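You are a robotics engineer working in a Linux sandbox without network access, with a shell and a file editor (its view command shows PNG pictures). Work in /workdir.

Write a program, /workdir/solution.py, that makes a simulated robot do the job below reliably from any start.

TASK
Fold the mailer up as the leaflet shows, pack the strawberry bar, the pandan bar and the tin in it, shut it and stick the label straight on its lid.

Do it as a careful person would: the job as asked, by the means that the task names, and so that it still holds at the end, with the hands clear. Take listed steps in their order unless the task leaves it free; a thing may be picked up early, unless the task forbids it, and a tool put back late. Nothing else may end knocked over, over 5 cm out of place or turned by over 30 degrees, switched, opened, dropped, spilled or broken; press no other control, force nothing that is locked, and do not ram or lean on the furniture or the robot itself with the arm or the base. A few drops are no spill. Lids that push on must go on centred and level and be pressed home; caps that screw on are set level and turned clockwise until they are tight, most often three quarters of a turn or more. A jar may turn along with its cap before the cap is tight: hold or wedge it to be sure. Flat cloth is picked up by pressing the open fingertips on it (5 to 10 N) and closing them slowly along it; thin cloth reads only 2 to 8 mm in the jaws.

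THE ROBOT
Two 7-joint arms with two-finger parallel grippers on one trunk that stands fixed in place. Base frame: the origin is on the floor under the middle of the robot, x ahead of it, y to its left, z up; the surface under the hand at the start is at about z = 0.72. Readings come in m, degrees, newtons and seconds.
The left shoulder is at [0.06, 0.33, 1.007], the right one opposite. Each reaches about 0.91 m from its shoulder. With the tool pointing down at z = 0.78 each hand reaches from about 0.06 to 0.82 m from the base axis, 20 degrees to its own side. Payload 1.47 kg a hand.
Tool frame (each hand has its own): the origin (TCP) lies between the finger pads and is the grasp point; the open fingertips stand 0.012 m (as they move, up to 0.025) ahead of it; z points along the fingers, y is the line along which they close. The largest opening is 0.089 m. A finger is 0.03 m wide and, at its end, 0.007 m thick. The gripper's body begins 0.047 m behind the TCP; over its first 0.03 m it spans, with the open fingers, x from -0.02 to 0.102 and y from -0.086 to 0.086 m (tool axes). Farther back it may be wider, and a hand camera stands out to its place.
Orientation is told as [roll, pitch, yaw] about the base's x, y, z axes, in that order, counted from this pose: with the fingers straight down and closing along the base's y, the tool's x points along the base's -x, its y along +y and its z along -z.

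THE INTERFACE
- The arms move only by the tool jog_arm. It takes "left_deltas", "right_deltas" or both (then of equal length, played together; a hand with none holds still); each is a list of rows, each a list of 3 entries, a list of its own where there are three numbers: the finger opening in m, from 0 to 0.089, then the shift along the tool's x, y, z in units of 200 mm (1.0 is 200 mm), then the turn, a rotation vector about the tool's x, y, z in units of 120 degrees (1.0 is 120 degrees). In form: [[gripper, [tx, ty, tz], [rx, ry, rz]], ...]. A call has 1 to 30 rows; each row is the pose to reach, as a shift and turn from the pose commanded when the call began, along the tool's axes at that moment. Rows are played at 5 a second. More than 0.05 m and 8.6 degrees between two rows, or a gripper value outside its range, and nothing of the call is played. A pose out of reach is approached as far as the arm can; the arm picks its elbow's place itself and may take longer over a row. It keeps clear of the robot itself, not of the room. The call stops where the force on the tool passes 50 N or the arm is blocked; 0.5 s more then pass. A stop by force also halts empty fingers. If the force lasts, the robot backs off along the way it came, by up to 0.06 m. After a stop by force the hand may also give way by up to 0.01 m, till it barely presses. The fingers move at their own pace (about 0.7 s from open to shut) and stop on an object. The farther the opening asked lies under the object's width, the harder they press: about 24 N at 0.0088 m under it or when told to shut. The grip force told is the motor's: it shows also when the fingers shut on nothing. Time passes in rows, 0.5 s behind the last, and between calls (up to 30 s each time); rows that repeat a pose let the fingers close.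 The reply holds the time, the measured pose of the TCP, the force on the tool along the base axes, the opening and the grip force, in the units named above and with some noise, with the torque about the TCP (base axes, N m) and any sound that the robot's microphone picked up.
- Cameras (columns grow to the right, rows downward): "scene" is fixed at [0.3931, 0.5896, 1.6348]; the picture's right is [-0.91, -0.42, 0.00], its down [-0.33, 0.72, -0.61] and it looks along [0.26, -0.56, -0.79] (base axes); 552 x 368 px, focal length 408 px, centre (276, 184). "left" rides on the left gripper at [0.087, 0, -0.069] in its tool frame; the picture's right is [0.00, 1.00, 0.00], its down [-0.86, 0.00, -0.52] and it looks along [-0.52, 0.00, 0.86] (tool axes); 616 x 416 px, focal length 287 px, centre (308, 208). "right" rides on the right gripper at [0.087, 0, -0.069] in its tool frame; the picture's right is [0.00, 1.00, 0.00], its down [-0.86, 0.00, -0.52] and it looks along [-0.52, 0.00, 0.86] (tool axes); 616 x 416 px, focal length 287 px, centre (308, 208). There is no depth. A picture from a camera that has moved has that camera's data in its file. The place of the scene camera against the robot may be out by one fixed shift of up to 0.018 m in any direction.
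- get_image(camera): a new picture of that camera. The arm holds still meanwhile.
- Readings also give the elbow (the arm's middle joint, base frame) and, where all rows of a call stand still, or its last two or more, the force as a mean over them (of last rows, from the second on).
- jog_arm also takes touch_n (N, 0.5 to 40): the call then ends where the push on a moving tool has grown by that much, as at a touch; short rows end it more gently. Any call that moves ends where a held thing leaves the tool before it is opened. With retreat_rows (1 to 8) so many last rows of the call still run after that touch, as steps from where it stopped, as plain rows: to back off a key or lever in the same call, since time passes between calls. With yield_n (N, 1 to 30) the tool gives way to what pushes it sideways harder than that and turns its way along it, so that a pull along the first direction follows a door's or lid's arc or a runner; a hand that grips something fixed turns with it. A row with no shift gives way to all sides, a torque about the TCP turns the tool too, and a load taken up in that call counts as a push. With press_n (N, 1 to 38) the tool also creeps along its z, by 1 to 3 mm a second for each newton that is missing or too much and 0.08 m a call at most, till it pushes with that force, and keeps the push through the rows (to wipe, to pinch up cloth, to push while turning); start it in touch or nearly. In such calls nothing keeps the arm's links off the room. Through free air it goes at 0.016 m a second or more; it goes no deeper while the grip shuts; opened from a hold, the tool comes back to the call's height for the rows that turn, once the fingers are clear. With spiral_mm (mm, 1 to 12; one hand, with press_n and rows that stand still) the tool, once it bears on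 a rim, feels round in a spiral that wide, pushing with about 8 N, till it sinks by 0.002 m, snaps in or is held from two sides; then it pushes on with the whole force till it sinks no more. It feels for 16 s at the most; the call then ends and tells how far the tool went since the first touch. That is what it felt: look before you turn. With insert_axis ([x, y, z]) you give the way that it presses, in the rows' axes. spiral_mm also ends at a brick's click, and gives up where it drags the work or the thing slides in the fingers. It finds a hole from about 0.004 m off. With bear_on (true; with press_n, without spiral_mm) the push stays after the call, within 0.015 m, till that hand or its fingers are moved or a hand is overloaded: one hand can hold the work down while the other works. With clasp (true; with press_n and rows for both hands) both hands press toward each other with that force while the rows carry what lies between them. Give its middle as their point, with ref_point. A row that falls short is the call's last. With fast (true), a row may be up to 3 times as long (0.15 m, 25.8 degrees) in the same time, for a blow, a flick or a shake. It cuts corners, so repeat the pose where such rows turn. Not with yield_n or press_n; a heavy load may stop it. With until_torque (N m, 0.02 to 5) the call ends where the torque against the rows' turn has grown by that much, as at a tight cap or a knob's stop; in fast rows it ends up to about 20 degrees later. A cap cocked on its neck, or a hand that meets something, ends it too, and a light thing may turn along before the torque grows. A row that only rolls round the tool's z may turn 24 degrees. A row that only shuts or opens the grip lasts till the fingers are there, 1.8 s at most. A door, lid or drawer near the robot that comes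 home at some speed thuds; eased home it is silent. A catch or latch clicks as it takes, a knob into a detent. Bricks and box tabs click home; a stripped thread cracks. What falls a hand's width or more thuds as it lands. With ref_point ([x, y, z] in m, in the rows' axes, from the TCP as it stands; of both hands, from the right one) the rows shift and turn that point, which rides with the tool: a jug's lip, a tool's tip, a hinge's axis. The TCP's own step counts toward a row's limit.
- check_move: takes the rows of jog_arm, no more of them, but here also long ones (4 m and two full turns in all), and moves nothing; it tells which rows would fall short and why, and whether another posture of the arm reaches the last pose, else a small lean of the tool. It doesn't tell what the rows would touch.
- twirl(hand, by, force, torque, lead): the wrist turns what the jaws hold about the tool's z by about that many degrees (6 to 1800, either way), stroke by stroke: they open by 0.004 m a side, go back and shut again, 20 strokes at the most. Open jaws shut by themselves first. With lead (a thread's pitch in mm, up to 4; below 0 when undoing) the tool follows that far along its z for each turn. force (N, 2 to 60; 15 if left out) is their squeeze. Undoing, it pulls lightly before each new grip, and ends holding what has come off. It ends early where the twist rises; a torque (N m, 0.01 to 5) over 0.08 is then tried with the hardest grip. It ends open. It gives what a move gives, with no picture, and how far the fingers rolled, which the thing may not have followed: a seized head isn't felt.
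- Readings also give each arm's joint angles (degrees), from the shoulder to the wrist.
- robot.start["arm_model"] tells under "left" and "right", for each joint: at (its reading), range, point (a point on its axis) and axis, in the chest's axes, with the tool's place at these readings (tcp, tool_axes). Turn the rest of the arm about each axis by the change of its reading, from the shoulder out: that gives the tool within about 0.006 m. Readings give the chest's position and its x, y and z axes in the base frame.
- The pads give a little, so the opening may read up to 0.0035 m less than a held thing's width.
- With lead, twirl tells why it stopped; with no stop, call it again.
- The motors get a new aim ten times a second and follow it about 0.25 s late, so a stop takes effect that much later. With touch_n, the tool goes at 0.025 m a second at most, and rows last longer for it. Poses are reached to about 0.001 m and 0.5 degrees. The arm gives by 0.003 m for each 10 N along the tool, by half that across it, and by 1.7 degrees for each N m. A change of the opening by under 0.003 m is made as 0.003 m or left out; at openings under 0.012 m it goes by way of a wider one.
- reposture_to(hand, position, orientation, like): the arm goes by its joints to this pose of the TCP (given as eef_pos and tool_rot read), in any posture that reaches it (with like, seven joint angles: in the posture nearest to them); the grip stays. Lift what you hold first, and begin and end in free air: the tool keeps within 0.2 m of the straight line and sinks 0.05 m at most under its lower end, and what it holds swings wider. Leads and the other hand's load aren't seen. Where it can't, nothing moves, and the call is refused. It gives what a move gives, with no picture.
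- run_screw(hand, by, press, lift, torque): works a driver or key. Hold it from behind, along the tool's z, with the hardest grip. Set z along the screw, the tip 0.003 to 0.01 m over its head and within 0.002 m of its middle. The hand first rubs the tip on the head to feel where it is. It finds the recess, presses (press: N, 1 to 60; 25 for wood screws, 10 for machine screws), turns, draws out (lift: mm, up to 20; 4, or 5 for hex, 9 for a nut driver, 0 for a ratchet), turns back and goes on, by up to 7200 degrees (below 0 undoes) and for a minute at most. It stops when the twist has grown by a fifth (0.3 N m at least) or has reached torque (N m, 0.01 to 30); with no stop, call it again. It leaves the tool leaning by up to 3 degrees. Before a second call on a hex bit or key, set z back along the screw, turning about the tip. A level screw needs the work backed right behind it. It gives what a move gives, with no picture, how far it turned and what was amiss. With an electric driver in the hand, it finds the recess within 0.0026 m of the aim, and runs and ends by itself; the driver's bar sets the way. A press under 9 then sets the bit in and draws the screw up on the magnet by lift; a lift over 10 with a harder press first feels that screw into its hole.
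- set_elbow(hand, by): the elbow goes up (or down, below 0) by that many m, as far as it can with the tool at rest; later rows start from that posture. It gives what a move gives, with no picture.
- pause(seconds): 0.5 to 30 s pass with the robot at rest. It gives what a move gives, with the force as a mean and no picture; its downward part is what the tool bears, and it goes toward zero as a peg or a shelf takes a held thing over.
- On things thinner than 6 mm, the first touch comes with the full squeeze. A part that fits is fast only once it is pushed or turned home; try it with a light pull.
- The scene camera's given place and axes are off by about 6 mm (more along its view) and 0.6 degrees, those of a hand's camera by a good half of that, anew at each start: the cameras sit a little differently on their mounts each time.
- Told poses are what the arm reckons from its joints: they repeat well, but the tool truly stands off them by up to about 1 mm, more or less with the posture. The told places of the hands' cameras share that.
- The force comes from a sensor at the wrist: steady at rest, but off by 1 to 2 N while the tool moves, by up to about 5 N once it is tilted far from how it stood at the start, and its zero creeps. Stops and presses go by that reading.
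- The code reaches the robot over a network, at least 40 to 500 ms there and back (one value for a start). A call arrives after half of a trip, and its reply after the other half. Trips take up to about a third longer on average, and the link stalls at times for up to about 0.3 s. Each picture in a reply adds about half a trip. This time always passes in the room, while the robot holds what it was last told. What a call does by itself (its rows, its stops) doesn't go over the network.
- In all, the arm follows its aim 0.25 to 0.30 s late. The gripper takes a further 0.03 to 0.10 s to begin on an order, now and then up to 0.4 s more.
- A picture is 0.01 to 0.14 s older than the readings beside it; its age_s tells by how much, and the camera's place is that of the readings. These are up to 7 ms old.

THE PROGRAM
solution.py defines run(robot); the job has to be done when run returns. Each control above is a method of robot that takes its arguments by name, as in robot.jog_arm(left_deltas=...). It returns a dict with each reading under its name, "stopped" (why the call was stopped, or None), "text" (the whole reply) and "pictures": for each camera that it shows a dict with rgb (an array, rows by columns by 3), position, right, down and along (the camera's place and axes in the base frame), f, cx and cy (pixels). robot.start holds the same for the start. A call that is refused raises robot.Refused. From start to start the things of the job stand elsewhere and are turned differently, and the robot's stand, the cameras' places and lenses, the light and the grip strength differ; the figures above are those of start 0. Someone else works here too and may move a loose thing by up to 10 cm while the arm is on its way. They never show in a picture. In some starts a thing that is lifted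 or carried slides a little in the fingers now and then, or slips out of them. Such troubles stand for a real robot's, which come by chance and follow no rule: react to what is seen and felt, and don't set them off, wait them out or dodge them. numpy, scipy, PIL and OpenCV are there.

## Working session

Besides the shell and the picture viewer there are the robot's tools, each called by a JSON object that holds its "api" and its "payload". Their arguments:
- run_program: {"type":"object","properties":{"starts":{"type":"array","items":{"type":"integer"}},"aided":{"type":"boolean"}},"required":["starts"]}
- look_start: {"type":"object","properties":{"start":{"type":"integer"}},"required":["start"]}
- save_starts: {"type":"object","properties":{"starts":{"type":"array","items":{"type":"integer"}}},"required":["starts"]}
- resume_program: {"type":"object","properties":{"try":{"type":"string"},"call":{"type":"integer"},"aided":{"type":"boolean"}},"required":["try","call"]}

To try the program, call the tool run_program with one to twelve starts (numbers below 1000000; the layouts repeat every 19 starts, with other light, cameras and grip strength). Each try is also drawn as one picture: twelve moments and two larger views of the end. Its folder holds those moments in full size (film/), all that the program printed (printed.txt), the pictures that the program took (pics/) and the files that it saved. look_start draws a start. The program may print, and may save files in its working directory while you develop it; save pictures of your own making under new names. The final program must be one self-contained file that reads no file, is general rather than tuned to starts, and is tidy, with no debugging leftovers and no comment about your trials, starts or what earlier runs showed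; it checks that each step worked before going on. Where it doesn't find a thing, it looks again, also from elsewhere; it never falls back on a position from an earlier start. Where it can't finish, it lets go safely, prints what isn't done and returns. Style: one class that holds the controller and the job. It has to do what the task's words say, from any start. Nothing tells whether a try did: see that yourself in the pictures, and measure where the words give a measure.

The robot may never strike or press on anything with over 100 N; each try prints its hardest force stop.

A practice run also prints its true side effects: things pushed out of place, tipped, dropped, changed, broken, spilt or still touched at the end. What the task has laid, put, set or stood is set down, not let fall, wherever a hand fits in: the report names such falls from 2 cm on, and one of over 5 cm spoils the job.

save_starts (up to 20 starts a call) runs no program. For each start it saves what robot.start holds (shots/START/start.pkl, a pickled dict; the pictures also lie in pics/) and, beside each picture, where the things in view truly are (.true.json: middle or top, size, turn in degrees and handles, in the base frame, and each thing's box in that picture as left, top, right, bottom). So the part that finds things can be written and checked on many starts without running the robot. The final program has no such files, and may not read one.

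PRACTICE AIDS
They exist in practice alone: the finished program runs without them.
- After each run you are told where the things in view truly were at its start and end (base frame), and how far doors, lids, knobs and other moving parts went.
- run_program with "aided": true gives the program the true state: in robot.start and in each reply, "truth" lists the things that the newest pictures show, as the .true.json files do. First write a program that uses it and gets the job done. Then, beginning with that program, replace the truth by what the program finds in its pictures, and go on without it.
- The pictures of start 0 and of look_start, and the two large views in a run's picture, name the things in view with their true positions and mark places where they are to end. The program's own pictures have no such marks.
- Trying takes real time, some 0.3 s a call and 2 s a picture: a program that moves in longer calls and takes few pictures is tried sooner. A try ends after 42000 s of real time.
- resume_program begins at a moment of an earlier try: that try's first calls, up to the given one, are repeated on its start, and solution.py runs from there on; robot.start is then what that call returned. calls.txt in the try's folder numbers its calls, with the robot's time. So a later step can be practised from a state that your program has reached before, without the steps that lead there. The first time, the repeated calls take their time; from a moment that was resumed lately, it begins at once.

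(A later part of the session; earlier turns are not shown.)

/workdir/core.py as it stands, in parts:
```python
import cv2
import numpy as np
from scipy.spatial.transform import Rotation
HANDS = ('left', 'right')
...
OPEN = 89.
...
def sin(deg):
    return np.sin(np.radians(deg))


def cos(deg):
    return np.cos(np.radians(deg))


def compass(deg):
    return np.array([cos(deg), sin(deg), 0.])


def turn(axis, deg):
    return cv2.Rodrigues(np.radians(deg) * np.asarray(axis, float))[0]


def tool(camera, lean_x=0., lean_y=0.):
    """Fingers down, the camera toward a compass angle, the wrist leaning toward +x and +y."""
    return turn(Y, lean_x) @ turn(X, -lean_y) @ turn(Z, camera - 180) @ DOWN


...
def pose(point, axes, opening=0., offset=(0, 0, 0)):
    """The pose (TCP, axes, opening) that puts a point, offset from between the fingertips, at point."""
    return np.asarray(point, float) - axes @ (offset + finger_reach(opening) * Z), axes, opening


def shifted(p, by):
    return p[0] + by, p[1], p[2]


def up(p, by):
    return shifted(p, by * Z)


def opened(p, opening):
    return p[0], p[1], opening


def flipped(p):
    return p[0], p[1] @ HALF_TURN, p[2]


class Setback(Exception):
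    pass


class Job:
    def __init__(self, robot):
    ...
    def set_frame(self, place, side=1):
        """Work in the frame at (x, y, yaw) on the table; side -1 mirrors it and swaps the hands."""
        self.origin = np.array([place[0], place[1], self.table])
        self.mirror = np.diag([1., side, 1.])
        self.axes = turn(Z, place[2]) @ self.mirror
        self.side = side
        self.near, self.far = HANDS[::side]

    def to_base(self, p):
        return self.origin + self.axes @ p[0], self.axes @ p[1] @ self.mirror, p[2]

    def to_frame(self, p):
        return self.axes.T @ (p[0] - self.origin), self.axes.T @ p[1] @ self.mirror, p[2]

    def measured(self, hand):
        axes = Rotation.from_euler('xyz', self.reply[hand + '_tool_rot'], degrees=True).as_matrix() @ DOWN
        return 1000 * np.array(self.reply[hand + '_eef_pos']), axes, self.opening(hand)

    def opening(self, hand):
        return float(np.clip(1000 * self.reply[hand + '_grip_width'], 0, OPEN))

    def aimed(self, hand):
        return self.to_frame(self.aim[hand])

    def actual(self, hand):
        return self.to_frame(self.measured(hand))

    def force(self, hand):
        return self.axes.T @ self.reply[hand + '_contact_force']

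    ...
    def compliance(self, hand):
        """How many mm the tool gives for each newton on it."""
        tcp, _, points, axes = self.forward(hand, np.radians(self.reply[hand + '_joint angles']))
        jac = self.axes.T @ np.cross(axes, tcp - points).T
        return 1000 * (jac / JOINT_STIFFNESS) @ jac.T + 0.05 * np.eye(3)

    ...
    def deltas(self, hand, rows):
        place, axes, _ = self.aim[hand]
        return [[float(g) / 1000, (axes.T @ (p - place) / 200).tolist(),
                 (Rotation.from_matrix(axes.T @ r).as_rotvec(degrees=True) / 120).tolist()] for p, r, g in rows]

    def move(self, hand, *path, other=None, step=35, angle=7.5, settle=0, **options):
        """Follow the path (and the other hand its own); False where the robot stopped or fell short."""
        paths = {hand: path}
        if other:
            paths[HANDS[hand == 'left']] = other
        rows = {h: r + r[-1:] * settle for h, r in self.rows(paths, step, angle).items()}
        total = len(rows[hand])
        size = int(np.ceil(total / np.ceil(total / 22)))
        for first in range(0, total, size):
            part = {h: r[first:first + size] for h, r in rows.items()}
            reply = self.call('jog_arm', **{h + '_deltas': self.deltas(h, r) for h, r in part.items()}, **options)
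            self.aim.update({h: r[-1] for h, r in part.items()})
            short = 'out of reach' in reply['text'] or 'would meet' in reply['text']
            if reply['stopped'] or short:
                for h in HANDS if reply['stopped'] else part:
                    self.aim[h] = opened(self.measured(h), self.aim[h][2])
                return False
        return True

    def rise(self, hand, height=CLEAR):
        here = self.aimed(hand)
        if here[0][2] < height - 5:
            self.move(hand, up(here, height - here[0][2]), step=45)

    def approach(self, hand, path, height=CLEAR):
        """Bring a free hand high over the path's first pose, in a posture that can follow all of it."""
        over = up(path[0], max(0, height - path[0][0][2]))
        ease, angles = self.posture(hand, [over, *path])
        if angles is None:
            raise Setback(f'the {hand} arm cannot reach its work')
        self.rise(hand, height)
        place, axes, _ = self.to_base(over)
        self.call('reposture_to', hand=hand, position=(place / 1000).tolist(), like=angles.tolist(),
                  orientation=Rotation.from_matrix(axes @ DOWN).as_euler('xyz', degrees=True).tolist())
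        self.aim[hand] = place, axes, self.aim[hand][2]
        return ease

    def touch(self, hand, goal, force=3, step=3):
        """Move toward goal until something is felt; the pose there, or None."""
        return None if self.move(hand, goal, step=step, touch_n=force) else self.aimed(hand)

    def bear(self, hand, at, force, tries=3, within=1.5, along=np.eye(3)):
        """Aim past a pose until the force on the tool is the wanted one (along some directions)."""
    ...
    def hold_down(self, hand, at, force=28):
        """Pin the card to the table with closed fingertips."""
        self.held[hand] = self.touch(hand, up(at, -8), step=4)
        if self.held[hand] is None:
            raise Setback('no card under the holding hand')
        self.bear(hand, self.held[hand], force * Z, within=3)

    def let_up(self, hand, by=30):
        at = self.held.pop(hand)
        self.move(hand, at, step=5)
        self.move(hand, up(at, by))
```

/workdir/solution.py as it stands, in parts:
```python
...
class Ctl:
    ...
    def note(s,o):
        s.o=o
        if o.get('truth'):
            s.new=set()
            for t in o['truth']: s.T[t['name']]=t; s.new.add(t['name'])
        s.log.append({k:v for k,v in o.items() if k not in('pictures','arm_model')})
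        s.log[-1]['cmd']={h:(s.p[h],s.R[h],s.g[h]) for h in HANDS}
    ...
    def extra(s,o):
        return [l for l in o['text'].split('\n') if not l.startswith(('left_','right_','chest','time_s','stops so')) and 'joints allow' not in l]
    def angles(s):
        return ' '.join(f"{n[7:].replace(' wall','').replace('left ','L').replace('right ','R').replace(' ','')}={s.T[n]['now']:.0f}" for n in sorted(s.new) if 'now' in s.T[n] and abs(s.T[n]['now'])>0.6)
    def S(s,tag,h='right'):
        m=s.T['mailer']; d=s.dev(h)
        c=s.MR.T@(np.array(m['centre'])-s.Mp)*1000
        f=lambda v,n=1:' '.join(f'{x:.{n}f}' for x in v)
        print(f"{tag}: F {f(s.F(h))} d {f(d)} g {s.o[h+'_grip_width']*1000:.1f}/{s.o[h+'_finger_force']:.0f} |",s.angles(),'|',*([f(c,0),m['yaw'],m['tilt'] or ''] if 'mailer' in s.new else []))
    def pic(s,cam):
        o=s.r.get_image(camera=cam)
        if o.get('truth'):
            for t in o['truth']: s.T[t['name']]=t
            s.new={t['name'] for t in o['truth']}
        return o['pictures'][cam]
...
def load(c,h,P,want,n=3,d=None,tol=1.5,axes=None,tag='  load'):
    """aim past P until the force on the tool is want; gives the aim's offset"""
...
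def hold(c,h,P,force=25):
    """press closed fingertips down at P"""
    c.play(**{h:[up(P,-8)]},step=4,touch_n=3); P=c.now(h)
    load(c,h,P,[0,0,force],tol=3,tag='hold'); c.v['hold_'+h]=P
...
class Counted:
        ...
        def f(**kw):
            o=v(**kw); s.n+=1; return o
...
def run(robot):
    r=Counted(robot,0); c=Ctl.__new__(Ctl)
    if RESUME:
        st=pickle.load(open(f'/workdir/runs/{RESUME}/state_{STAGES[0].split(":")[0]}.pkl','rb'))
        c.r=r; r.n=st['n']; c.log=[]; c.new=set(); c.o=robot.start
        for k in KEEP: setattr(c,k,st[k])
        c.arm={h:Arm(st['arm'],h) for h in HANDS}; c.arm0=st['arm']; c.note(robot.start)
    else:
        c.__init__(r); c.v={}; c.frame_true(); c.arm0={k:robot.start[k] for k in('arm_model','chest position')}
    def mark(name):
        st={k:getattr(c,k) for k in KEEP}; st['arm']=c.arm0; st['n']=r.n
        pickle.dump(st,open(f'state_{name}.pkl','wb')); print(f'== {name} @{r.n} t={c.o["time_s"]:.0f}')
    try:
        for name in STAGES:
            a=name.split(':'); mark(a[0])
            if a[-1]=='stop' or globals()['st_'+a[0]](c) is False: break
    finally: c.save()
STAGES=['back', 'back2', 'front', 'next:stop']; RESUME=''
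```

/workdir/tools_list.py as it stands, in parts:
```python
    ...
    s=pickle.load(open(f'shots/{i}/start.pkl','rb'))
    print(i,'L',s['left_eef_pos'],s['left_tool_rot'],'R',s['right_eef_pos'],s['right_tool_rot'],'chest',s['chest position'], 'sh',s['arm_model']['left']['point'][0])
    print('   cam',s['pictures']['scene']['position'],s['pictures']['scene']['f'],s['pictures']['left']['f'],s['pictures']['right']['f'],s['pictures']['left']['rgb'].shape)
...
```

```bash
cd /workdir; cat > fold.py <<'E'

    # ---- folding

    def scoop(self, edge, outward, aside, flip, pin, push):
        """Get the outer finger's pad behind a panel's edge while the far hand pins the floor at pin.

        One corner of the pad is pressed to the edge and rolled up with it, then the other corner is swung
        in lower down. Gives the edge's offset from where it was expected.
        """
        hand, out, lift = self.near, compass(outward), 28 * sin(14) + 0.5

        def corner(gap, height, *tilt):
            p = pose([*edge, height] + gap * out, hook_axes(outward, aside, *tilt), OPEN, (-14 * aside, OPEN / 2, 0))
            return flipped(p) if flip else p

        self.move(self.far, up(pin, 8), other=[corner(7, 10, 6, 2.5, 0)], step=45)
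        down = self.touch(hand, corner(7, -6, 6, 2.5, 0), force=2, step=2)
        height = down[0][2] - corner(7, 0, 6, 2.5, 0)[0][2]
        self.hold_down(self.far, pin)
        contact = corner(0, height, 6, 2.5, 0)
        self.move(hand, corner(1, height, 6, 2.5, 0), step=3)
        self.bear(hand, contact, (push + 1) * out + 1.5 * Z, tries=4, within=1.2, along=np.outer(out, out) + np.outer(Z, Z))
        offset = (self.actual(hand)[0] - contact[0]) @ out * out + height * Z
        self.S(f'edge {offset.round(1)}')
        by = offset - self.compliance(hand) @ (push * out)
        self.move(hand, shifted(corner(0, lift, 6, 3, 14), by), step=5, angle=4)
        self.move(hand, shifted(corner(0, lift, 0, 3.5, 14), by), shifted(corner(4, lift, -9, 5, 14), by), step=5, angle=3)
        self.S('scooped')
        return offset

    def pressed(self, path, steps, offset, outward, slant=0.):
        """A lifting path aimed into the edge, so that the pad keeps its friction hold."""
        give, out = self.compliance(self.near), compass(outward)
        result = []
        for p, (angle, push, *_) in zip(path, steps):
            along = cos(slant) * (cos(angle) * out + sin(angle) * Z) + sin(slant) * compass(outward + 90)
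            result.append(shifted(p, (offset @ along - offset[2] * along[2]) * along + offset[2] * Z - push * give @ along))
        return result

    def raise_back(self):
        near, far = self.near, self.far
        path = [flipped(on_wing(angle, 164.8, *rest)) for angle, _, *rest in BACK_LIFT]
        first = flipped(pose([237, 97, 0], hook_axes(19.3, 1, 6, 2.5, 0), OPEN, (-14, OPEN / 2, 0)))
        pin = pose([-25, -40, 7], tool(-90, -5, -18))
        self.approach(near, [first, path[0], path[-1]])
        self.approach(far, [pin])
        offset = self.scoop((230.4, 95), 19.3, 1, True, pin, 6.5)
        lift = self.pressed(path, BACK_LIFT, offset, 0, 19.3)
        self.move(near, lift[0], step=6, angle=4)
        self.move(near, *lift[1:3], step=10)
        self.move(near, *lift[3:], step=18)
        self.S('back up')
        self.move(near, *path[-2:2:-1], shifted(path[3], [16, 0, -4]), shifted(path[3], [20, 0, 100]), step=25)
        self.let_up(far)

    def crease_back(self):
        near, far = self.near, self.far
        hook = [on_wing(24, 178, 12, -19, 12, 20)] + [on_wing(angle, 165, 12, yaw, 12, 20) for angle, yaw in
                                                      ((26, -19), (40, -19), (55, -15), (70, -8), (82, -3))]
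        over = [on_wing(angle, radius, 0, 0, 10, 20, 106) for angle, radius in
                ((94, 150), (105, 144), (118, 136), (130, 128), (142, 122), (152, 120), (160, 120), (166, 120))]
        pin = pose([0, -205, 5], tool(0, 0, -15))
        self.approach(near, [hook[0], hook[-1], over[3], over[-1]])
        self.approach(far, [pin])
        self.move(far, up(pin, 8), other=[up(hook[0], 20)], step=45)
        self.hold_down(far, pin, 30)
        self.move(near, *hook, *over[:5], step=20)
        self.move(near, *over[5:], step=8, settle=1)
        self.S('over')
        back = on_wing(66, 168, 10, 0, 15, 20)
        self.move(near, *over[-2::-1], on_wing(80, 152, 0, 0, 15, 20), back, shifted(back, [10, 70, 40]), step=25)
        self.let_up(far)

    def raise_front(self):
        near, far = self.near, self.far
        path = [on_front(angle, 74.6, *rest) for angle, _, *rest in FRONT_LIFT]
        first = flipped(pose([-138, 30, 0], hook_axes(180, -1, 6, 2.5, 0), OPEN, (14, OPEN / 2, 0)))
        pin, side_pin = pose([12, -40, 7], tool(-90, 0, -15)), pose([0, -205, 5], tool(0, 0, -15))
        over = [on_front(angle, 63, 0, 0, 14, 8, 22) for angle in (80, 92, 105, 118, 130, 142, 152, 160)]
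        self.approach(near, [first, path[1], path[-1], over[-1]])
        self.approach(far, [pin, side_pin])
        offset = self.scoop((-131, 30), 180, -1, True, pin, 6.5)
        lift = self.pressed(path, FRONT_LIFT, offset, 180)
        self.move(near, *lift[:3], step=8)
        self.S('front 30')
        self.move(near, *lift[3:], *over[:2], step=7)
        self.S('front up')
        rest = [on_front(angle, 76, 12, 0, 14, 8, 22) for angle in (68, 54, 38)]
        self.move(near, over[0], *rest, step=12)
        self.let_up(far, 100)
        self.move(far, up(side_pin, 100), up(side_pin, 8))
        self.hold_down(far, side_pin, 30)
        self.move(near, *rest[1::-1], *over[:5], step=12)
        self.move(near, *over[5:], step=6, settle=1)
        self.S('over')
        self.move(near, *over[-2::-1], on_front(64, 76, 12, 0, 14, 8, 22), on_front(66, 170, 12, 0, 14, 8, 22), step=15)
        self.let_up(far)

    def fold_ear(self, end):
        """Sweep the ear of the back (end 1) or front (end -1) wall round, pushing low down by its foot."""
        path = [pose([end * (56.4 + 0.2 * z - radius * sin(angle)), 89.8 + radius * cos(angle), z], tool(*lean))
                for angle, radius, z, *lean in EAR_SWEEP[end]]
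        start = shifted(path[0], [0, 45, 20])
        self.approach(self.near, [start, *path[::3]])
        self.move(self.near, up(start, 60), start, path[0], step=45)
        for i in (1, 3, 5, 7):
            self.move(self.near, *path[i:i + 2], step=8)
            self.S(f'ear {i}')
        self.move(self.near, *path[9:], step=8, settle=1)
        self.S('ear end')
        self.move(self.near, *path[-2:3:-1], shifted(path[4], [0, 50, 40]), step=15)
        self.S('ear rest')

    def pin_floor(self):
        pin = pose([0, -15, 9], tool(-90, 0, -20))
        self.approach(self.far, [pin])
        return pin

    def fold_side(self):
        near, far = self.near, self.far
        path = [on_hinge(93, 90, 1, 14, angle, 155.2, *rest) for angle, _, *rest in SIDE_LIFT]
        first = pose([14, 255, 0], hook_axes(90, 1, 6, 2.5, 0), OPEN, (-14, OPEN / 2, 0))

        def rolled(roll, reach, pitch, opening, finger):
            point = panel_point({'left outer': 90, 'left top': roll / 2, 'left inner': roll / 2}, 'left inner',
                                (-4, 175.2 + reach, 0))
            return pose(point, tool(180, 0, pitch), opening, (0, finger * opening / 2, 0))

        over = [rolled(roll, 62, 20, 18, 1) for roll in (5, 20, 35, 50, 65, 78)]
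        self.approach(near, [first, path[1], path[-1], over[-1]])
        offset = self.scoop((14, 248.5), 90, 1, False, self.pin_floor(), 4.5)
        lift = self.pressed(path, SIDE_LIFT, offset, 90)
        self.move(near, lift[0], step=6, angle=4)
        self.move(near, *lift[1:3], step=10)
        self.S('side 22')
        self.move(near, *lift[3:5], step=12)
        self.S('side 50')
        self.move(near, *lift[5:], step=12)
        self.S('side up')
        for i in (0, 2, 4):
            self.move(near, *over[i:i + 2], step=8)
            self.S(f'roll {i}')
        self.let_up(far, 10)
        self.move(far, shifted(self.aimed(far), [0, -50, 140]))
        self.move(near, rolled(88, 60, 20, 18, 1), *(rolled(88, 58, 20, g, 1) for g in (12, 6, 0)), step=5)
        self.move(near, rolled(90, 55, -10, 0, -1), step=5)
        self.S('swap')
        self.move(near, *(rolled(92, 54, -10, g, -1) for g in range(8, 81, 8)), step=6)
        self.S('open')
        self.move(near, rolled(95, 54, 12, 80, -1), step=6, angle=4)
        self.S('astride')
        for rolls in ((102, 110, 118), (126, 134, 142), (150, 158, 166)):
            steps = []
            for roll in rolls:
                pitch, reach = np.interp(roll, (95, 140, 175), (12, 6, 0)), np.interp(roll, (95, 170), (54, 48))
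                y = panel_point({'left outer': 90, 'left top': roll / 2, 'left inner': roll / 2}, 'left inner', (0, 175.2 + reach, 0))[1]
                steps.append(rolled(roll, reach, pitch, (95.5 - y) / cos(pitch), -1))
            self.move(near, *steps, step=6)
            self.S(f'roll {rolls[-1]}')
        astride = pose([-4, 89.6, 28], tool(180), 12)
        self.move(near, astride, step=5)
        self.S('12')
        self.move(near, opened(astride, 0), settle=2)
        self.S('squeeze')
        self.move(near, opened(astride, 30), settle=1)
        self.move(near, opened(up(astride, 80), 30))
        self.S('free')
E
cat > shape.py <<'E'

# The blank in mm: x toward the lid, y to the left. Each panel: parent, hinge point, hinge axis, outline.
def blank_panels():
    def box(x0, x1, y0, y1):
        return [(x0, y0), (x1, y0), (x1, y1), (x0, y1)]

    panels = {
        'floor': (None, (0, 0), X, box(-56.4, 56.4, -93, 93)),
        'front': ('floor', (-56.4, 0), Y, box(-131, -56.4, -90, 90)),
        'back': ('floor', (56.4, 0), -Y, box(56.4, 131.7, -90, 90)),
        'lid': ('back', (131.7, 0), -Y, box(131.7, 241.5, -82, 82)),
        'tuck': ('lid', (241.5, 0), -Y, [(241.5, -77.5), (290, -77.5), (304, -71.5), (310, -57.5),
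                                         (310, 57.5), (304, 71.5), (290, 77.5), (241.5, 77.5)])}
    ear = [(58.5, 89.8), (129, 89.8), (127.5, 117), (113.5, 142), (58.5, 142)]
    for side, sign in (('left ', 1), ('right ', -1)):
        for name, parent, hinge, outline in (
                ('back ear', 'back', 89.8, ear),
                ('front ear', 'front', 89.8, [(-x, y) for x, y in ear]),
                ('outer', 'floor', 93, box(-57.5, 57.5, 93, 168.4)),
                ('top', side + 'outer', 168.4, box(-54, 54, 168.4, 175.2)),
                ('inner', side + 'top', 175.2, [(-53.5, 175.2), (53.5, 175.2), (50.5, 248.5), (-50.5, 248.5)]),
                ('wing', 'lid', 81.8, [(134.5, 81.8), (235, 81.8), (212, 147.5), (180, 147.5), (160, 130), (144, 108)])):
            panels[side + name] = parent, (0, sign * hinge), sign * X, [(x, sign * y) for x, y in outline]
    return panels


PANELS = blank_panels()

# Lifting by an edge: fold angle, push on the edge (N), fingertip past the edge, yaw, pitch, roll, opening.
BACK_LIFT = [(5, 6, 6, -28, 6, 14), (12, 5.5, 6, -27, 8, 16), (22, 5, 6, -26, 10, 18), (35, 4, 7, -23, 10, 20),
             (50, 2, 8, -17, 10, 20), (65, 0, 10, -10, 10, 20), (80, 0, 13, -3, 10, 20), (90, 0, 15, 0, 5, 20)]
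FRONT_LIFT = [(12, 6.5, 6, -9, 5, 14, 89), (20, 6.5, 6, -8, 7, 14, 89), (30, 6, 6, -7, 10, 12, 89),
              (40, 5, 7, -5, 12, 10, 89), (48, 4, 8, -3, 14, 8, 76), (55, 3, 9, -2, 14, 8, 60),
              (62, 2, 10, 0, 14, 8, 44), (70, 0, 11, 0, 14, 8, 28)]
SIDE_LIFT = [(5, 4.5, 6, -9, 5, 14, 89), (12, 4, 6, -9, 7, 14, 89), (22, 4, 6, -8, 10, 12, 89),
             (35, 3, 7, -6, 14, 10, 89), (50, 2, 8, -3, 18, 6, 75), (62, 0, 10, 0, 20, 3, 55),
             (74, 0, 12, 0, 20, 0, 35), (84, 0, 12, 0, 20, 0, 18)]
# Sweeping an ear: angle round its hinge, radius, height, camera, lean toward x, lean toward y.
EAR_SWEEP = {
    1: [(-32, 52, 14, 0, 8, 44), (-15, 46, 14, 0, 8, 44), (5, 45, 14, 0, 6, 44), (25, 45, 15, 0, 3, 44),
        (45, 45, 17, 3, 0, 45), (65, 45, 19, 6, -3, 46), (85, 44, 22, 10, -5, 46), (105, 44, 22, 14, -6, 46),
        (120, 44, 21, 17, -6, 46), (133, 44, 20, 20, -6, 46)],
    -1: [(-32, 52, 11, 0, -10, 28), (-15, 46, 11, 0, -10, 28), (5, 45, 11, 0, -9, 28), (25, 45, 13, 4, -6, 28),
         (45, 45, 16, 10, -3, 30), (65, 45, 19, 18, 0, 32), (85, 44, 22, 26, 0, 34), (105, 44, 22, 32, 0, 36),
         (120, 44, 21, 36, 0, 38), (133, 44, 20, 38, 0, 40)]}


def panel_frames(folds):
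    """Each panel's rotation and shift from the flat blank, for the given fold angles."""
    frames = {None: (np.eye(3), np.zeros(3))}
    for name, (parent, hinge, axis, _) in PANELS.items():
        rot, shift = frames[parent]
        fold, pivot = turn(axis, folds.get(name, 0)), np.array([*hinge, 1.5])
        frames[name] = rot @ fold, shift + rot @ (pivot - fold @ pivot)
    return frames


def panel_point(folds, name, point):
    rot, shift = panel_frames(folds)[name]
    return rot @ point + shift


def hook_axes(outward, aside, yaw, pitch, roll):
    """Fingers closing along a compass angle, the wrist leaning outward by pitch and aside by roll."""
    return turn(Z, outward - aside * yaw) @ turn(Y, pitch) @ turn(X, -aside * roll) @ tool(90)


def on_hinge(hinge, outward, aside, along, angle, radius, depth, yaw, pitch, roll, opening=OPEN):
    """The outer finger's trailing corner against the underside of a panel turned by angle about its hinge."""
    point = (compass(outward) * (hinge + radius * cos(angle) + 1.5 * sin(angle)) + compass(outward + 90) * along
             + Z * (1.5 + radius * sin(angle) - 1.5 * cos(angle)))
    return pose(point, hook_axes(outward, aside, yaw, pitch, roll), opening, (14 * aside, opening / 2, -depth))


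def on_wing(angle, radius, depth, yaw, pitch, roll, along=121):
    return on_hinge(56.4, 0, 1, along, angle, radius, depth, yaw, pitch, roll)


def on_front(*how):
    return flipped(on_hinge(56.4, 180, -1, -58, *how))

E
cat > dev.py <<'E'

import pickle
np.set_printoptions(suppress=True)
SHORT=lambda n:n[7:].replace(' wall','').replace('left ','L').replace('right ','R').replace(' ','').replace('backear','be').replace('frontear','fe').replace('lidwing','w').replace('outer','o').replace('inner','i').replace('flap','')
class Dev(Job):
    def call(s,name,**kw):
        o=getattr(s.robot,name)(**kw); s.n+=1
        if o.get('truth'):
            s.new=set()
            for t in o['truth']: s.T[t['name']]=t; s.new.add(t['name'])
        if 'left_eef_pos' in o: s.reply=o
        s.log.append({k:v for k,v in o.items() if k!='pictures'}); s.log[-1].update(n=s.n,name=name)
        if name!='get_image':
            x=[l for l in o['text'].split('\n') if l and not l.startswith(('left_','right_','chest','time_s','stops so')) and 'joints allow' not in l]
            x=[l for l in x if not('touch_n' in kw and 'touch' in l) and not(name=='reposture_to' and 'went by' in l)]
            if x and name!='check_move': print(f'  !{s.n}',' / '.join(x)[:200])
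        return o
    def approach(s,h,path,*a,**k):
        e=Job.approach(s,h,path,*a,**k)
        if e<15: print('  ease',h,round(e),np.round(s.reply[h+'_joint angles']).astype(int))
        return e
    def true_place(s):
        m=s.T['mailer']; return (1000*m['centre'][0],1000*m['centre'][1],(m['yaw']+180)%180-90)
    def S(s,tag,h=None):
        h=h or s.near; f=lambda v,n=1:' '.join(f'{x:.{n}f}' for x in v); m=s.T['mailer']
        c=s.axes.T@(1000*np.array(m['centre'])-s.origin)
        ang={SHORT(n):s.T[n]['now'] for n in sorted(s.new) if 'now' in s.T[n]}
        ch=' '.join(f'{k}={v:.0f}' for k,v in ang.items() if abs(v-s.shown.get(k,0))>1.4); s.shown.update({k:v for k,v in ang.items() if abs(v-s.shown.get(k,0))>1.4})
        print(f"{tag}: F {f(s.force(h))} g {s.opening(h):.0f}/{s.reply[h+'_finger_force']:.0f} | {ch} |",*([f(c,0),m['yaw'],m['tilt'] or ''] if 'mailer' in s.new and (np.abs(c[:2]).max()>1.6 or m['tilt']) else []))
    def pic(s,cam): return s.call('get_image',camera=cam)['pictures'][cam]
def run(robot):
    c=Dev.__new__(Dev)
    if RESUME:
        c.__dict__.update(pickle.load(open(f'/workdir/runs/{RESUME}/state_{STAGES[0].split(":")[0]}.pkl','rb'))); c.robot=robot; c.reply=robot.start; c.log=[]
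    else:
        c.n=0; c.log=[]; c.shown={}; c.T={t['name']:t for t in robot.start.get('truth') or []}; c.new=set(c.T); c.__init__(robot)
    try:
        for name in STAGES:
            a=name.split(':')
            pickle.dump({k:v for k,v in c.__dict__.items() if k not in('robot','reply','log')},open(f'state_{a[0]}.pkl','wb')); print(f'== {a[0]} @{c.n} t={c.reply["time_s"]:.0f}')
            if a[-1]=='stop' or globals()['st_'+a[0]](c) is False: break
    except Setback as e: print('SETBACK',e)
    finally: pickle.dump(c.log,open('log.pkl','wb'))
E
cat > st.py <<'E'

def at(c,side): c.set_frame(c.true_place(),side)
def st_back(c): at(c,1); c.raise_back()
def st_back2(c): at(c,1); c.crease_back()
def st_front(c): at(c,-1); c.raise_front(); c.pic('scene'); c.S('walls')
def st_ears(c):
    at(c,-1); pin=c.pin_floor(); c.move(c.far,up(pin,8),step=45); c.hold_down(c.far,pin,22)
    c.fold_ear(1); c.fold_ear(-1); c.let_up(c.far); c.pic('scene'); c.S('ears')
def st_side(c):
    at(c,-1); c.fold_side(); c.pic('scene'); c.S('side')
E
cat > mk.sh <<'E'
#!/bin/bash
# mk.sh "stage stage next:stop" [run number]
cd /workdir
R=""; [ -n "$2" ] && R=$(basename $(ls -d runs/$2*))
python3 - <<P
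core=open('core.py').read(); i=core.index('class Setback')
import os
parts=[core[:i],open('shape.py').read(),'\n',core[i:]]+[open(f).read() for f in ('see.py','fold.py','pack.py') if os.path.exists(f)]
open('job.py','w').write(''.join(parts))
open('solution.py','w').write(''.join(parts)+open('dev.py').read()+open('st.py').read()+'STAGES=%r; RESUME=%r\n'%('$1'.split(),'$R'))
if '$R':
    import pickle; print('$R call',pickle.load(open('runs/$R/state_'+'$1'.split()[0]+'.pkl','rb'))['n'])
P
python3 -m py_compile solution.py
E
./mk.sh "back back2 front ears:stop"
```

```text
(no output)
```

{"api": "run_program", "payload": {"starts": [8], "aided": true}}

```text
start 8: the program ran to its end; ended at 132 s after 70 calls; force stops 1, the hardest at 86 N; side effects: mailer flap is still touched; mailer right inner is still touched; picture: runs/029_start8/film.png
truly, at the start (base frame, m): mailer middle [0.415, 0.062, 0.721], turned -90.0 degrees; strawberry bar middle [0.591, -0.286, 0.735], turned 170.0 degrees; mailer inside top [0.419, 0.062, 0.723], turned -90.0 degrees; pandan bar middle [0.58, -0.359, 0.735], turned 173.0 degrees; tin middle [0.479, -0.305, 0.738], turned 172.0 degrees; label middle [0.549, 0.342, 0.795], turned -88.0 degrees; mailer left back ear middle [0.508, 0.177, 0.721], turned to 0.0 degrees (shut 90.0, open 0.0); mailer left lid wing middle [0.601, 0.171, 0.721], turned to 0.0 degrees (shut 90.0, open 0.0); mailer back wall middle [0.509, 0.061, 0.721], turned to -0.0 degrees (shut 90.0, open 0.0); mailer left outer wall middle [0.415, 0.193, 0.721], turned to -0.0 degrees (shut 90.0, open 0.0); mailer left wall top middle [0.416, 0.234, 0.721], turned to 0.0 degrees (shut 90.0, open 0.0); mailer lid middle [0.601,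 0.061, 0.721], turned to -0.0 degrees (shut 90.0, open 0.0); label feeder middle [0.586, 0.343, 0.757], turned -88.0 degrees; mailer left inner wall middle [0.416, 0.274, 0.721], turned to 0.0 degrees (shut 90.0, open 0.0); mailer left front ear middle [0.323, 0.178, 0.721], turned to -0.0 degrees (shut 90.0, open 0.0); mailer tuck flap middle [0.69, 0.06, 0.721], turned to -0.0 degrees (shut 90.0, open 0.0)
truly, at the end (base frame, m): mailer middle [0.377, 0.276, 0.79], turned -176.0 degrees; mailer inside top [0.377, 0.274, 0.787], turned -176.0 degrees; label middle [0.553, 0.342, 0.81], turned -88.0 degrees; mailer tuck flap middle [0.369, 0.271, 0.873], turned to -27.2 degrees (shut 90.0, open 0.0); mailer front wall middle [0.366, 0.321, 0.868], turned to -32.6 degrees (shut 90.0, open 0.0); mailer left front ear middle [0.48, 0.328, 0.879], turned to 1.4 degrees (shut 90.0, open 0.0); mailer lid middle [0.379, 0.226, 0.8], turned to 114.5 degrees (shut 90.0, open 0.0); mailer left lid wing middle [0.488, 0.233, 0.811], turned to -1.1 degrees (shut 90.0, open 0.0); mailer left outer wall middle [0.497, 0.308, 0.795], turned to -39.1 degrees (shut 90.0, open 0.0); mailer back wall middle [0.384, 0.224, 0.748], turned to 91.1 degrees (shut 90.0, open 0.0); mailer left back ear middle [0.499, 0.234, 0.759], turned to -1.3 degrees (shut 90.0, open 0.0); mailer left wall top middle [0.526, 0.336, 0.79], turned to -41.2 degrees (shut 90.0, open 0.0); mailer right front ear middle [0.252, 0.312, 0.856], turned to 0.3 degrees (shut 90.0, open 0.0); mailer right lid wing middle [0.27, 0.216, 0.791], turned to -5.5 degrees (shut 90.0, open 0.0); mailer left inner wall middle [0.526, 0.374, 0.779], turned to -7.2 degrees (shut 90.0, open 0.0); mailer right outer wall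 middle [0.247, 0.266, 0.778], turned to 2.5 degrees (shut 90.0, open 0.0)
truly, parts that move: mailer left back ear turns from 90 (shut) to 0 (open) degrees: 0 at the start, -1.4 to 0 on the way, -1.3 at the end; mailer left lid wing turns from 90 (shut) to 0 (open) degrees: 0 at the start, -9.4 to 18 on the way, -1.1 at the end; mailer back wall turns from 90 (shut) to 0 (open) degrees: -0 at the start, -0 to 93.7 on the way, 91.1 at the end; mailer left outer wall turns from 90 (shut) to 0 (open) degrees: -0 at the start, -39.1 to 1.2 on the way, -39.1 at the end; mailer left wall top turns from 90 (shut) to 0 (open) degrees: 0 at the start, -47.9 to 0 on the way, -41.2 at the end; mailer lid turns from 90 (shut) to 0 (open) degrees: -0 at the start, -0 to 138.8 on the way, 114.5 at the end; mailer left inner wall turns from 90 (shut) to 0 (open) degrees: 0 at the start, -8.3 to 0 on the way, -7.2 at the end; mailer left front ear turns from 90 (shut) to 0 (open) degrees: -0 at the start, -0 to 6 on the way, 1.4 at the end
== back @0 t=0
  !5 stopped in row 7 (left hand): the force on the tool changed by as much as was asked; the commanded pose now lies on the row's line, as far along as the tool got
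  !6 stopped in row 5 (right hand): the force on the tool changed by as much as was asked; the commanded pose now lies on the row's line, as far along as the tool got
edge [-2.2 -0.8  0.5]: F 5.7 4.2 1.9 g 89/0 |  |
scooped: F 5.0 3.2 0.3 g 89/1 | lid=2 | -2 -1 1 -90.0 
back up: F 1.0 1.1 -0.2 g 89/0 | back=85 Lw=3 lid=9 | -2 -1 1 -90.0 
== back2 @22 t=40
  !28 stopped in row 4 (right hand): the force on the tool changed by as much as was asked; the commanded pose now lies on the row's line, as far along as the tool got
over: F 1.5 1.3 3.8 g 89/0 | Lw=18 lid=47 Rbe=-10 |
== front @37 t=73
  !43 stopped in row 7 (right hand): the force on the tool changed by as much as was asked; the commanded pose now lies on the row's line, as far along as the tool got
  !44 stopped in row 2 (left hand): the force on the tool changed by as much as was asked; the commanded pose now lies on the row's line, as far along as the tool got
edge [12.2 -0.   0.5]: F -4.6 -1.9 0.3 g 88/0 | back=93 Lw=3 lid=128 tuck=-127 | 37 1 1 -91.0 
scooped: F -2.1 0.7 0.0 g 88/0 |  | 38 0 2 -90.0 
front 30: F 0.2 0.1 -0.1 g 89/0 |  | 37 0 1 -91.0 
front up: F 0.2 -0.1 -0.3 g 22/0 |  | 37 0 2 -91.0 
  !60 stopped in row 15 (left hand): the force on the tool passed its limit at 86 N (the readings are from after the stop); the commanded pose is now the measured one
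  !61 stopped in row 2 (left hand): the force on the tool changed by as much as was asked; the commanded pose now lies on the row's line, as far along as the tool got
over: F 0.1 0.0 -0.3 g 22/0 | back=71 front=-58 Lfe=6 Li=-8 Lw=-9 Lo=-30 Ltop=-47 lid=139 tuck=-30 | -41 -217 67 -173.0 74
walls: F 0.2 0.1 -0.3 g 22/0 | back=91 front=-33 Lfe=1 Lw=-1 Lo=-39 Ltop=-41 lid=114 tuck=-27 | -36 -215 70 -176.0 73
== ears @70 t=131
```

```bash
cd /workdir; python3 - <<'E'
s=open('fold.py').read()
s=s.replace("""on_wing(angle, radius, 0, 0, 10, 20, 106) for angle, radius in
                ((94, 150), (105, 144), (118, 136), (130, 128), (142, 122), (152, 120), (160, 120), (166, 120))]""","""on_wing(angle, radius, 0, 0, 10, 20, 112) for angle, radius in
                ((94, 150), (105, 146), (118, 142), (130, 138), (140, 135), (148, 135), (153, 135))]""")
s=s.replace("shifted(back, [10, 70, 40]), step=25)\n        self.let_up(far)","shifted(back, [10, 70, 40]), step=25)\n        self.let_up(far); self.pic('scene'); self.S('rest')")
open('fold.py','w').write(s)
s=open('core.py').read()
s=s.replace("""        return None if self.move(hand, goal, step=step, touch_n=force) else self.aimed(hand)
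""","""        start = self.aimed(hand)[0]
        if self.move(hand, goal, step=step, touch_n=force):
            return None
        way = (goal[0] - start) / np.linalg.norm(goal[0] - start)
        stop = start + (self.actual(hand)[0] - start) @ way * way, *goal[1:]
        self.aim[hand] = self.to_base(stop)
        return stop
""")
open('core.py','w').write(s)
s=open('dev.py').read()
s=s.replace("'touch' in l)","'as was asked' in l)").replace("    def S(s,tag,h=None):","""    def move(s,*a,**k):
        ok=Job.move(s,*a,**k)
        if not ok and 'touch_n' not in k: s.S('STOP',a[0]); s.pic('scene'); raise Setback('move stopped')
        return ok
    def S(s,tag,h=None):""")
open('dev.py','w').write(s)
E
./mk.sh "back2 front ears:stop" 029
```

```text
029_start8 call 22
```

{"api": "resume_program", "payload": {"try": "029_start8", "call": 22, "aided": true}}

```text
start 8: the program ran to its end; ended at 120 s after 45 calls; force stops 0; side effects: mailer front is still touched; mailer left inner is still touched; picture: runs/030_start8/film.png
truly, at the start (base frame, m): mailer middle [0.415, 0.062, 0.721], turned -90.0 degrees; strawberry bar middle [0.591, -0.286, 0.735], turned 170.0 degrees; mailer inside top [0.419, 0.062, 0.723], turned -90.0 degrees; pandan bar middle [0.58, -0.359, 0.735], turned 173.0 degrees; tin middle [0.479, -0.305, 0.738], turned 172.0 degrees; label middle [0.549, 0.342, 0.795], turned -88.0 degrees; mailer left back ear middle [0.508, 0.177, 0.721], turned to 0.0 degrees (shut 90.0, open 0.0); mailer left lid wing middle [0.601, 0.171, 0.721], turned to 0.0 degrees (shut 90.0, open 0.0); mailer back wall middle [0.509, 0.061, 0.721], turned to -0.0 degrees (shut 90.0, open 0.0); mailer left outer wall middle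 [0.415, 0.193, 0.721], turned to -0.0 degrees (shut 90.0, open 0.0); mailer left wall top middle [0.416, 0.234, 0.721], turned to 0.0 degrees (shut 90.0, open 0.0); mailer lid middle [0.601, 0.061, 0.721], turned to -0.0 degrees (shut 90.0, open 0.0); label feeder middle [0.586, 0.343, 0.757], turned -88.0 degrees; mailer left inner wall middle [0.416, 0.274, 0.721], turned to 0.0 degrees (shut 90.0, open 0.0); mailer left front ear middle [0.323, 0.178, 0.721], turned to -0.0 degrees (shut 90.0, open 0.0); mailer tuck flap middle [0.69, 0.06, 0.721], turned to -0.0 degrees (shut 90.0, open 0.0)
truly, at the end (base frame, m): mailer middle [0.427, 0.063, 0.721], turned -85.0 degrees; strawberry bar middle [0.591, -0.286, 0.735], turned 170.0 degrees; mailer inside top [0.431, 0.064, 0.723], turned -85.0 degrees; pandan bar middle [0.58, -0.359, 0.735], turned 173.0 degrees; tin middle [0.479, -0.305, 0.738], turned 172.0 degrees; label middle [0.549, 0.342, 0.795], turned -88.0 degrees; mailer left inner wall middle [0.407, 0.275, 0.721], turned to 0.1 degrees (shut 90.0, open 0.0); mailer left wall top middle [0.411, 0.235, 0.722], turned to -0.1 degrees (shut 90.0, open 0.0); mailer front wall middle [0.377, 0.059, 0.758], turned to 99.8 degrees (shut 90.0, open 0.0); mailer left outer wall middle [0.415, 0.194, 0.722], turned to 0.0 degrees (shut 90.0, open 0.0); mailer right front ear middle [0.387, -0.056, 0.757], turned to -1.0 degrees (shut 90.0, open 0.0); mailer left front ear middle [0.366, 0.173, 0.757], turned to -1.0 degrees (shut 90.0, open 0.0); mailer left back ear middle [0.487, 0.185, 0.755], turned to -1.0 degrees (shut 90.0, open 0.0); mailer right outer wall middle [0.439, -0.067, 0.722], turned to 0.0 degrees (shut 90.0, open 0.0); mailer back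 wall middle [0.498, 0.07, 0.756], turned to 67.9 degrees (shut 90.0, open 0.0); mailer right back ear middle [0.508, -0.045, 0.755], turned to -1.0 degrees (shut 90.0, open 0.0)
truly, parts that move: mailer left back ear turns from 90 (shut) to 0 (open) degrees: 0 at the start, -1 to 0 on the way, -1 at the end; mailer left lid wing turns from 90 (shut) to 0 (open) degrees: 0 at the start, 0 to 19 on the way, 6.1 at the end; mailer back wall turns from 90 (shut) to 0 (open) degrees: -0 at the start, -0 to 84.6 on the way, 67.9 at the end; mailer left outer wall turns from 90 (shut) to 0 (open) degrees: -0 at the start, -0 to -0 on the way, 0 at the end; mailer left wall top turns from 90 (shut) to 0 (open) degrees: 0 at the start, -0.2 to 0 on the way, -0.1 at the end; mailer lid turns from 90 (shut) to 0 (open) degrees: -0 at the start, -0 to 17.4 on the way, 3.9 at the end; mailer left inner wall turns from 90 (shut) to 0 (open) degrees: 0 at the start, 0 to 0.2 on the way, 0.1 at the end; mailer left front ear turns from 90 (shut) to 0 (open) degrees: -0 at the start, -10.8 to -0 on the way, -1 at the end
== back2 @22 t=40
over: F 2.2 -0.4 2.3 g 89/0 | Lw=19 lid=17 Rbe=-6 |
rest: F -0.3 0.0 -0.2 g 89/0 | Lw=6 lid=4 Rbe=-1 |
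== front @38 t=71
edge [ 1.8 -0.   0.5]: F -6.4 -1.4 1.2 g 89/0 | back=70 |
scooped: F -4.6 0.8 -1.2 g 89/1 | front=6 |
front 30: F -3.3 0.3 -1.9 g 89/0 | front=28 | 2 0 1 -89.0 
front up: F -2.5 -0.1 0.3 g 22/1 | front=86 | 4 -1 1 -88.0 
over: F -5.7 1.0 14.3 g 25/8 | back=68 front=143 Lfe=-11 Rfe=-11 | 12 -2 1 -85.0 
  !66 stopped in row 5 (right hand): the held thing left the tool; the commanded pose is now the measured one
STOP: F -0.7 0.6 0.4 g 22/0 | front=100 Lfe=-1 Rfe=-1 | 14 -2 1 -85.0 
SETBACK move stopped
```

```bash
cd /workdir; python3 - <<'E'
s=open('fold.py').read()
s=s.replace("((94, 150), (105, 146), (118, 142), (130, 138), (140, 135), (148, 135), (153, 135))]","((94, 150), (105, 147), (118, 144), (130, 142), (143, 140), (153, 140), (160, 140))]")
a=s.index("        pin, side_pin = pose([12, -40"); b=s.index("    def fold_ear")
s=s[:a]+'''        pin = pose([12, -15, 9], tool(-90, 0, -22))
        over = [on_front(angle, 63, 0, 0, 14, 8, 22) for angle in (80, 90)]
        self.approach(near, [first, path[1], path[-1], over[-1]])
        self.approach(far, [pin])
        offset = self.scoop((-131, 30), 180, -1, True, pin, 6.5)
        lift = self.pressed(path, FRONT_LIFT, offset, 180)
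        self.move(near, *lift[:3], step=8)
        self.move(near, *lift[3:], *over, step=7)
        self.S('front up')
        rest = [on_front(angle, 76, 12, 0, 14, 8, 22) for angle in (68, 54, 36)]
        self.move(near, over[0], *rest, shifted(rest[-1], [-14, 0, 0]), shifted(rest[-1], [-16, 0, 60]), step=12)
        self.let_up(far)

    def crease_front(self):
        near, far = self.near, self.far

        def behind(angle, radius, depth):
            point = [-56.4 - radius * cos(angle) - 1.5 * sin(angle), -40, 1.5 + radius * sin(angle) - 1.5 * cos(angle)]
            return pose(point, tool(90, -14, 10), 0, (0, -7, -depth))

        hook = [behind(32, 86, 12)] + [behind(angle, 75, 12) for angle in (36, 50, 64)]
        over = [behind(angle, 63, 0) for angle in (78, 92, 105, 118, 130, 142, 151, 158)]
        pin = pose([0, -190, 5], tool(0, 0, -18))
        self.approach(near, [hook[0], over[1], over[-1]])
        self.approach(far, [pin])
        self.move(far, up(pin, 8), other=[up(hook[0], 30)], step=45)
        self.hold_down(far, pin, 32)
        self.move(near, *hook, *over[:5], step=12)
        self.S('130')
        self.move(near, *over[5:], step=6, settle=1)
        self.S('over')
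        self.move(near, *over[-2::-1], behind(62, 80, 12), behind(68, 170, 12), step=15)
        self.let_up(far)

'''+s[b:]
s=s.replace("self.hold_down(self.far, pin)\n        contact","self.hold_down(self.far, pin, 33)\n        contact")
open('fold.py','w').write(s)
s=open('core.py').read()
a=s.index("    def move(self"); b=s.index("    def rise(")
s=s[:a]+'''    def move(self, hand, *path, other=None, step=35, angle=7.5, settle=0, carrying=False, **options):
        """Follow the path (and the other hand its own); False where the robot stopped or fell short."""
        paths = {hand: path}
        if other:
            paths[HANDS[hand == 'left']] = other
        rows = {h: r + r[-1:] * settle for h, r in self.rows(paths, step, angle).items()}
        while rows[hand]:
            size = int(np.ceil(len(rows[hand]) / np.ceil(len(rows[hand]) / 22)))
            reply = self.call('jog_arm', **{h + '_deltas': self.deltas(h, r[:size]) for h, r in rows.items()}, **options)
            self.aim.update({h: r[size - 1] for h, r in rows.items()})
            if reply['stopped']:
                self.recover_aims(rows)
                if carrying or 'held thing left' not in reply['text']:
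                    return False
                size = int(re.search(r'in row (\\d+)', reply['text']).group(1))
                ahead = self.rows({h: [self.to_frame(r[size - 1])] for h, r in rows.items()}, step, angle)
                rows = {h: ahead[h] + r[size:] for h, r in rows.items()}
            elif 'out of reach' in reply['text'] or 'would meet' in reply['text']:
                self.aim.update({h: opened(self.measured(h), self.aim[h][2]) for h in rows})
                return False
            else:
                rows = {h: r[size:] for h, r in rows.items()}
        return True

    def recover_aims(self, moving):
        """A stop makes both arms aim where they stand: take that over, and restore a hold on the card."""
        holds = {h: self.aimed(h) for h in self.held if h not in moving}
        self.aim = {h: opened(self.measured(h), self.aim[h][2]) for h in HANDS}
        stop = self.reply
        for h, at in holds.items():
            self.move(h, at, step=5)
        self.reply = {**self.reply, 'text': stop['text']}

'''+s[b:]
s=s.replace("import cv2\n","import re\n\nimport cv2\n")
s=s.replace("""        self.held[hand] = self.touch(hand, up(at, -8), step=4)
        if self.held[hand] is None:
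            raise Setback('no card under the holding hand')
""","""        at = self.touch(hand, up(at, -8), step=4)
        if at is None:
            raise Setback('no card under the holding hand')
        self.held[hand] = at
""")
open('core.py','w').write(s)
s=open('st.py').read()
s=s.replace("def st_front(c): at(c,-1); c.raise_front(); c.pic('scene'); c.S('walls')","def st_front(c): at(c,-1); c.raise_front()\ndef st_front2(c): at(c,-1); c.crease_front(); c.pic('scene'); c.S('walls')")
open('st.py','w').write(s)
E
./mk.sh "back2 front front2 ears side:stop" 029
```

```text
029_start8 call 22
```

{"api": "resume_program", "payload": {"try": "029_start8", "call": 22, "aided": true}}

```text
start 8: the program ran to its end; ended at 145 s after 58 calls; force stops 0; side effects: mailer is still touched; picture: runs/031_start8/film.png
truly, at the start (base frame, m): mailer middle [0.415, 0.062, 0.721], turned -90.0 degrees; strawberry bar middle [0.591, -0.286, 0.735], turned 170.0 degrees; mailer inside top [0.419, 0.062, 0.723], turned -90.0 degrees; pandan bar middle [0.58, -0.359, 0.735], turned 173.0 degrees; tin middle [0.479, -0.305, 0.738], turned 172.0 degrees; label middle [0.549, 0.342, 0.795], turned -88.0 degrees; mailer left back ear middle [0.508, 0.177, 0.721], turned to 0.0 degrees (shut 90.0, open 0.0); mailer left lid wing middle [0.601, 0.171, 0.721], turned to 0.0 degrees (shut 90.0, open 0.0); mailer back wall middle [0.509, 0.061, 0.721], turned to -0.0 degrees (shut 90.0, open 0.0); mailer left outer wall middle [0.415, 0.193, 0.721], turned to -0.0 degrees (shut 90.0, open 0.0); mailer left wall top middle [0.416, 0.234, 0.721], turned to 0.0 degrees (shut 90.0, open 0.0); mailer lid middle [0.601, 0.061, 0.721], turned to -0.0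 degrees (shut 90.0, open 0.0); label feeder middle [0.586, 0.343, 0.757], turned -88.0 degrees; mailer left inner wall middle [0.416, 0.274, 0.721], turned to 0.0 degrees (shut 90.0, open 0.0); mailer left front ear middle [0.323, 0.178, 0.721], turned to -0.0 degrees (shut 90.0, open 0.0); mailer tuck flap middle [0.69, 0.06, 0.721], turned to -0.0 degrees (shut 90.0, open 0.0)
truly, at the end (base frame, m): mailer middle [0.426, 0.062, 0.721], turned -86.0 degrees; mailer inside top [0.43, 0.062, 0.723], turned -86.0 degrees; pandan bar middle [0.58, -0.359, 0.735], turned 173.0 degrees; label middle [0.549, 0.342, 0.795], turned -88.0 degrees; mailer front wall middle [0.357, 0.058, 0.757], turned to 71.4 degrees (shut 90.0, open 0.0); mailer back wall middle [0.494, 0.066, 0.757], turned to 71.4 degrees (shut 90.0, open 0.0); mailer left outer wall middle [0.417, 0.193, 0.722], turned to 0.0 degrees (shut 90.0, open 0.0); mailer left front ear middle [0.35, 0.172, 0.756], turned to -1.2 degrees (shut 90.0, open 0.0); mailer left back ear middle [0.487, 0.181, 0.756], turned to -0.9 degrees (shut 90.0, open 0.0); mailer lid middle [0.514, 0.068, 0.847], turned to 10.8 degrees (shut 90.0, open 0.0); mailer left wall top middle [0.415, 0.233, 0.722], turned to -0.2 degrees (shut 90.0, open 0.0); mailer right front ear middle [0.365, -0.057, 0.756], turned to -1.2 degrees (shut 90.0, open 0.0); mailer left lid wing middle [0.503, 0.177, 0.847], turned to 6.8 degrees (shut 90.0, open 0.0); mailer right back ear middle [0.501, -0.049, 0.756], turned to -0.9 degrees (shut 90.0, open 0.0); mailer right outer wall middle [0.434, -0.069, 0.722], turned to 0.0 degrees (shut 90.0, open 0.0); mailer right lid wing middle [0.521, -0.042, 0.846], turned to 0.0 degrees (shut 90.0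, open 0.0)
truly, parts that move: mailer left back ear turns from 90 (shut) to 0 (open) degrees: 0 at the start, -0.9 to 0 on the way, -0.9 at the end; mailer left lid wing turns from 90 (shut) to 0 (open) degrees: 0 at the start, 0 to 20 on the way, 6.8 at the end; mailer back wall turns from 90 (shut) to 0 (open) degrees: -0 at the start, -0 to 73.4 on the way, 71.4 at the end; mailer left outer wall turns from 90 (shut) to 0 (open) degrees: -0 at the start, -0 to 0.2 on the way, 0 at the end; mailer left wall top turns from 90 (shut) to 0 (open) degrees: 0 at the start, -0.3 to 0 on the way, -0.2 at the end; mailer lid turns from 90 (shut) to 0 (open) degrees: -0 at the start, -0 to 28.8 on the way, 10.8 at the end; mailer left inner wall turns from 90 (shut) to 0 (open) degrees: 0 at the start, 0 to 0.4 on the way, 0.2 at the end; mailer left front ear turns from 90 (shut) to 0 (open) degrees: -0 at the start, -11.1 to 0.2 on the way, -1.2 at the end
== back2 @22 t=40
over: F 2.5 1.6 2.4 g 89/0 | Lw=20 lid=29 Rbe=-8 |
rest: F -0.4 0.0 -0.2 g 89/0 | Lw=7 lid=11 Rbe=-1 |
== front @38 t=72
edge [ 0.2 -0.   0.5]: F -7.1 -2.8 2.0 g 89/1 | back=73 |
scooped: F -6.1 -1.0 -1.2 g 89/0 | front=6 |
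front up: F -2.5 -0.9 -0.5 g 23/1 | front=89 |
== front2 @59 t=108
  ease right -1 [ 61  -8   4 127 -11  47 160]
130: F 6.2 -8.4 16.0 g 0/21 | front=120 | 18 -3 1 -85.0 
over: F 3.4 -5.1 24.0 g 0/21 | back=72 front=144 Lfe=-11 Rfe=-11 | 13 -2 1 -86.0 
walls: F 0.2 0.1 -0.3 g 0/21 | front=71 Lfe=-1 Rfe=-1 | 12 -1 1 -86.0 
== ears @74 t=134
  !79 left hand out of reach, approached as far as the arm can: row 4 (row 4: the arm would meet the other arm; short by 0.004 m and 0.0 degrees)
STOP: F -0.4 0.9 15.5 g 0/22 |  |
SETBACK move stopped
```

```bash
cd /workdir; python3 - <<'E'
s=open('fold.py').read()
s=s.replace("return pose(point, tool(90, -14, 10), 0, (0, -7, -depth))","return pose(point, tool(75, -14, 10), 0, (10, 7, -depth))")
s=s.replace("self.move(near, *over[-2::-1], behind(62, 80, 12), behind(68, 170, 12), step=15)\n        self.let_up(far)","self.move(near, *over[-2::-1], behind(60, 80, 12), behind(66, 170, 12), step=15)\n        self.let_up(far)\n        self.stand_back()")
s+='''
    def stand_back(self):
        """Both hands up and apart."""
        for hand in HANDS:
            self.rise(hand)
        ends = []
        for hand, sign in ((self.near, 1), (self.far, -1)):
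            here = self.aimed(hand)
            ends.append(shifted(here, Y * sign * max(0, 170 - sign * here[0][1])))
        self.move(self.near, ends[0], other=ends[1:], step=45)
'''
open('fold.py','w').write(s)
E
./mk.sh "front2 ears side:stop" 031
```

```text
031_start8 call 59
```

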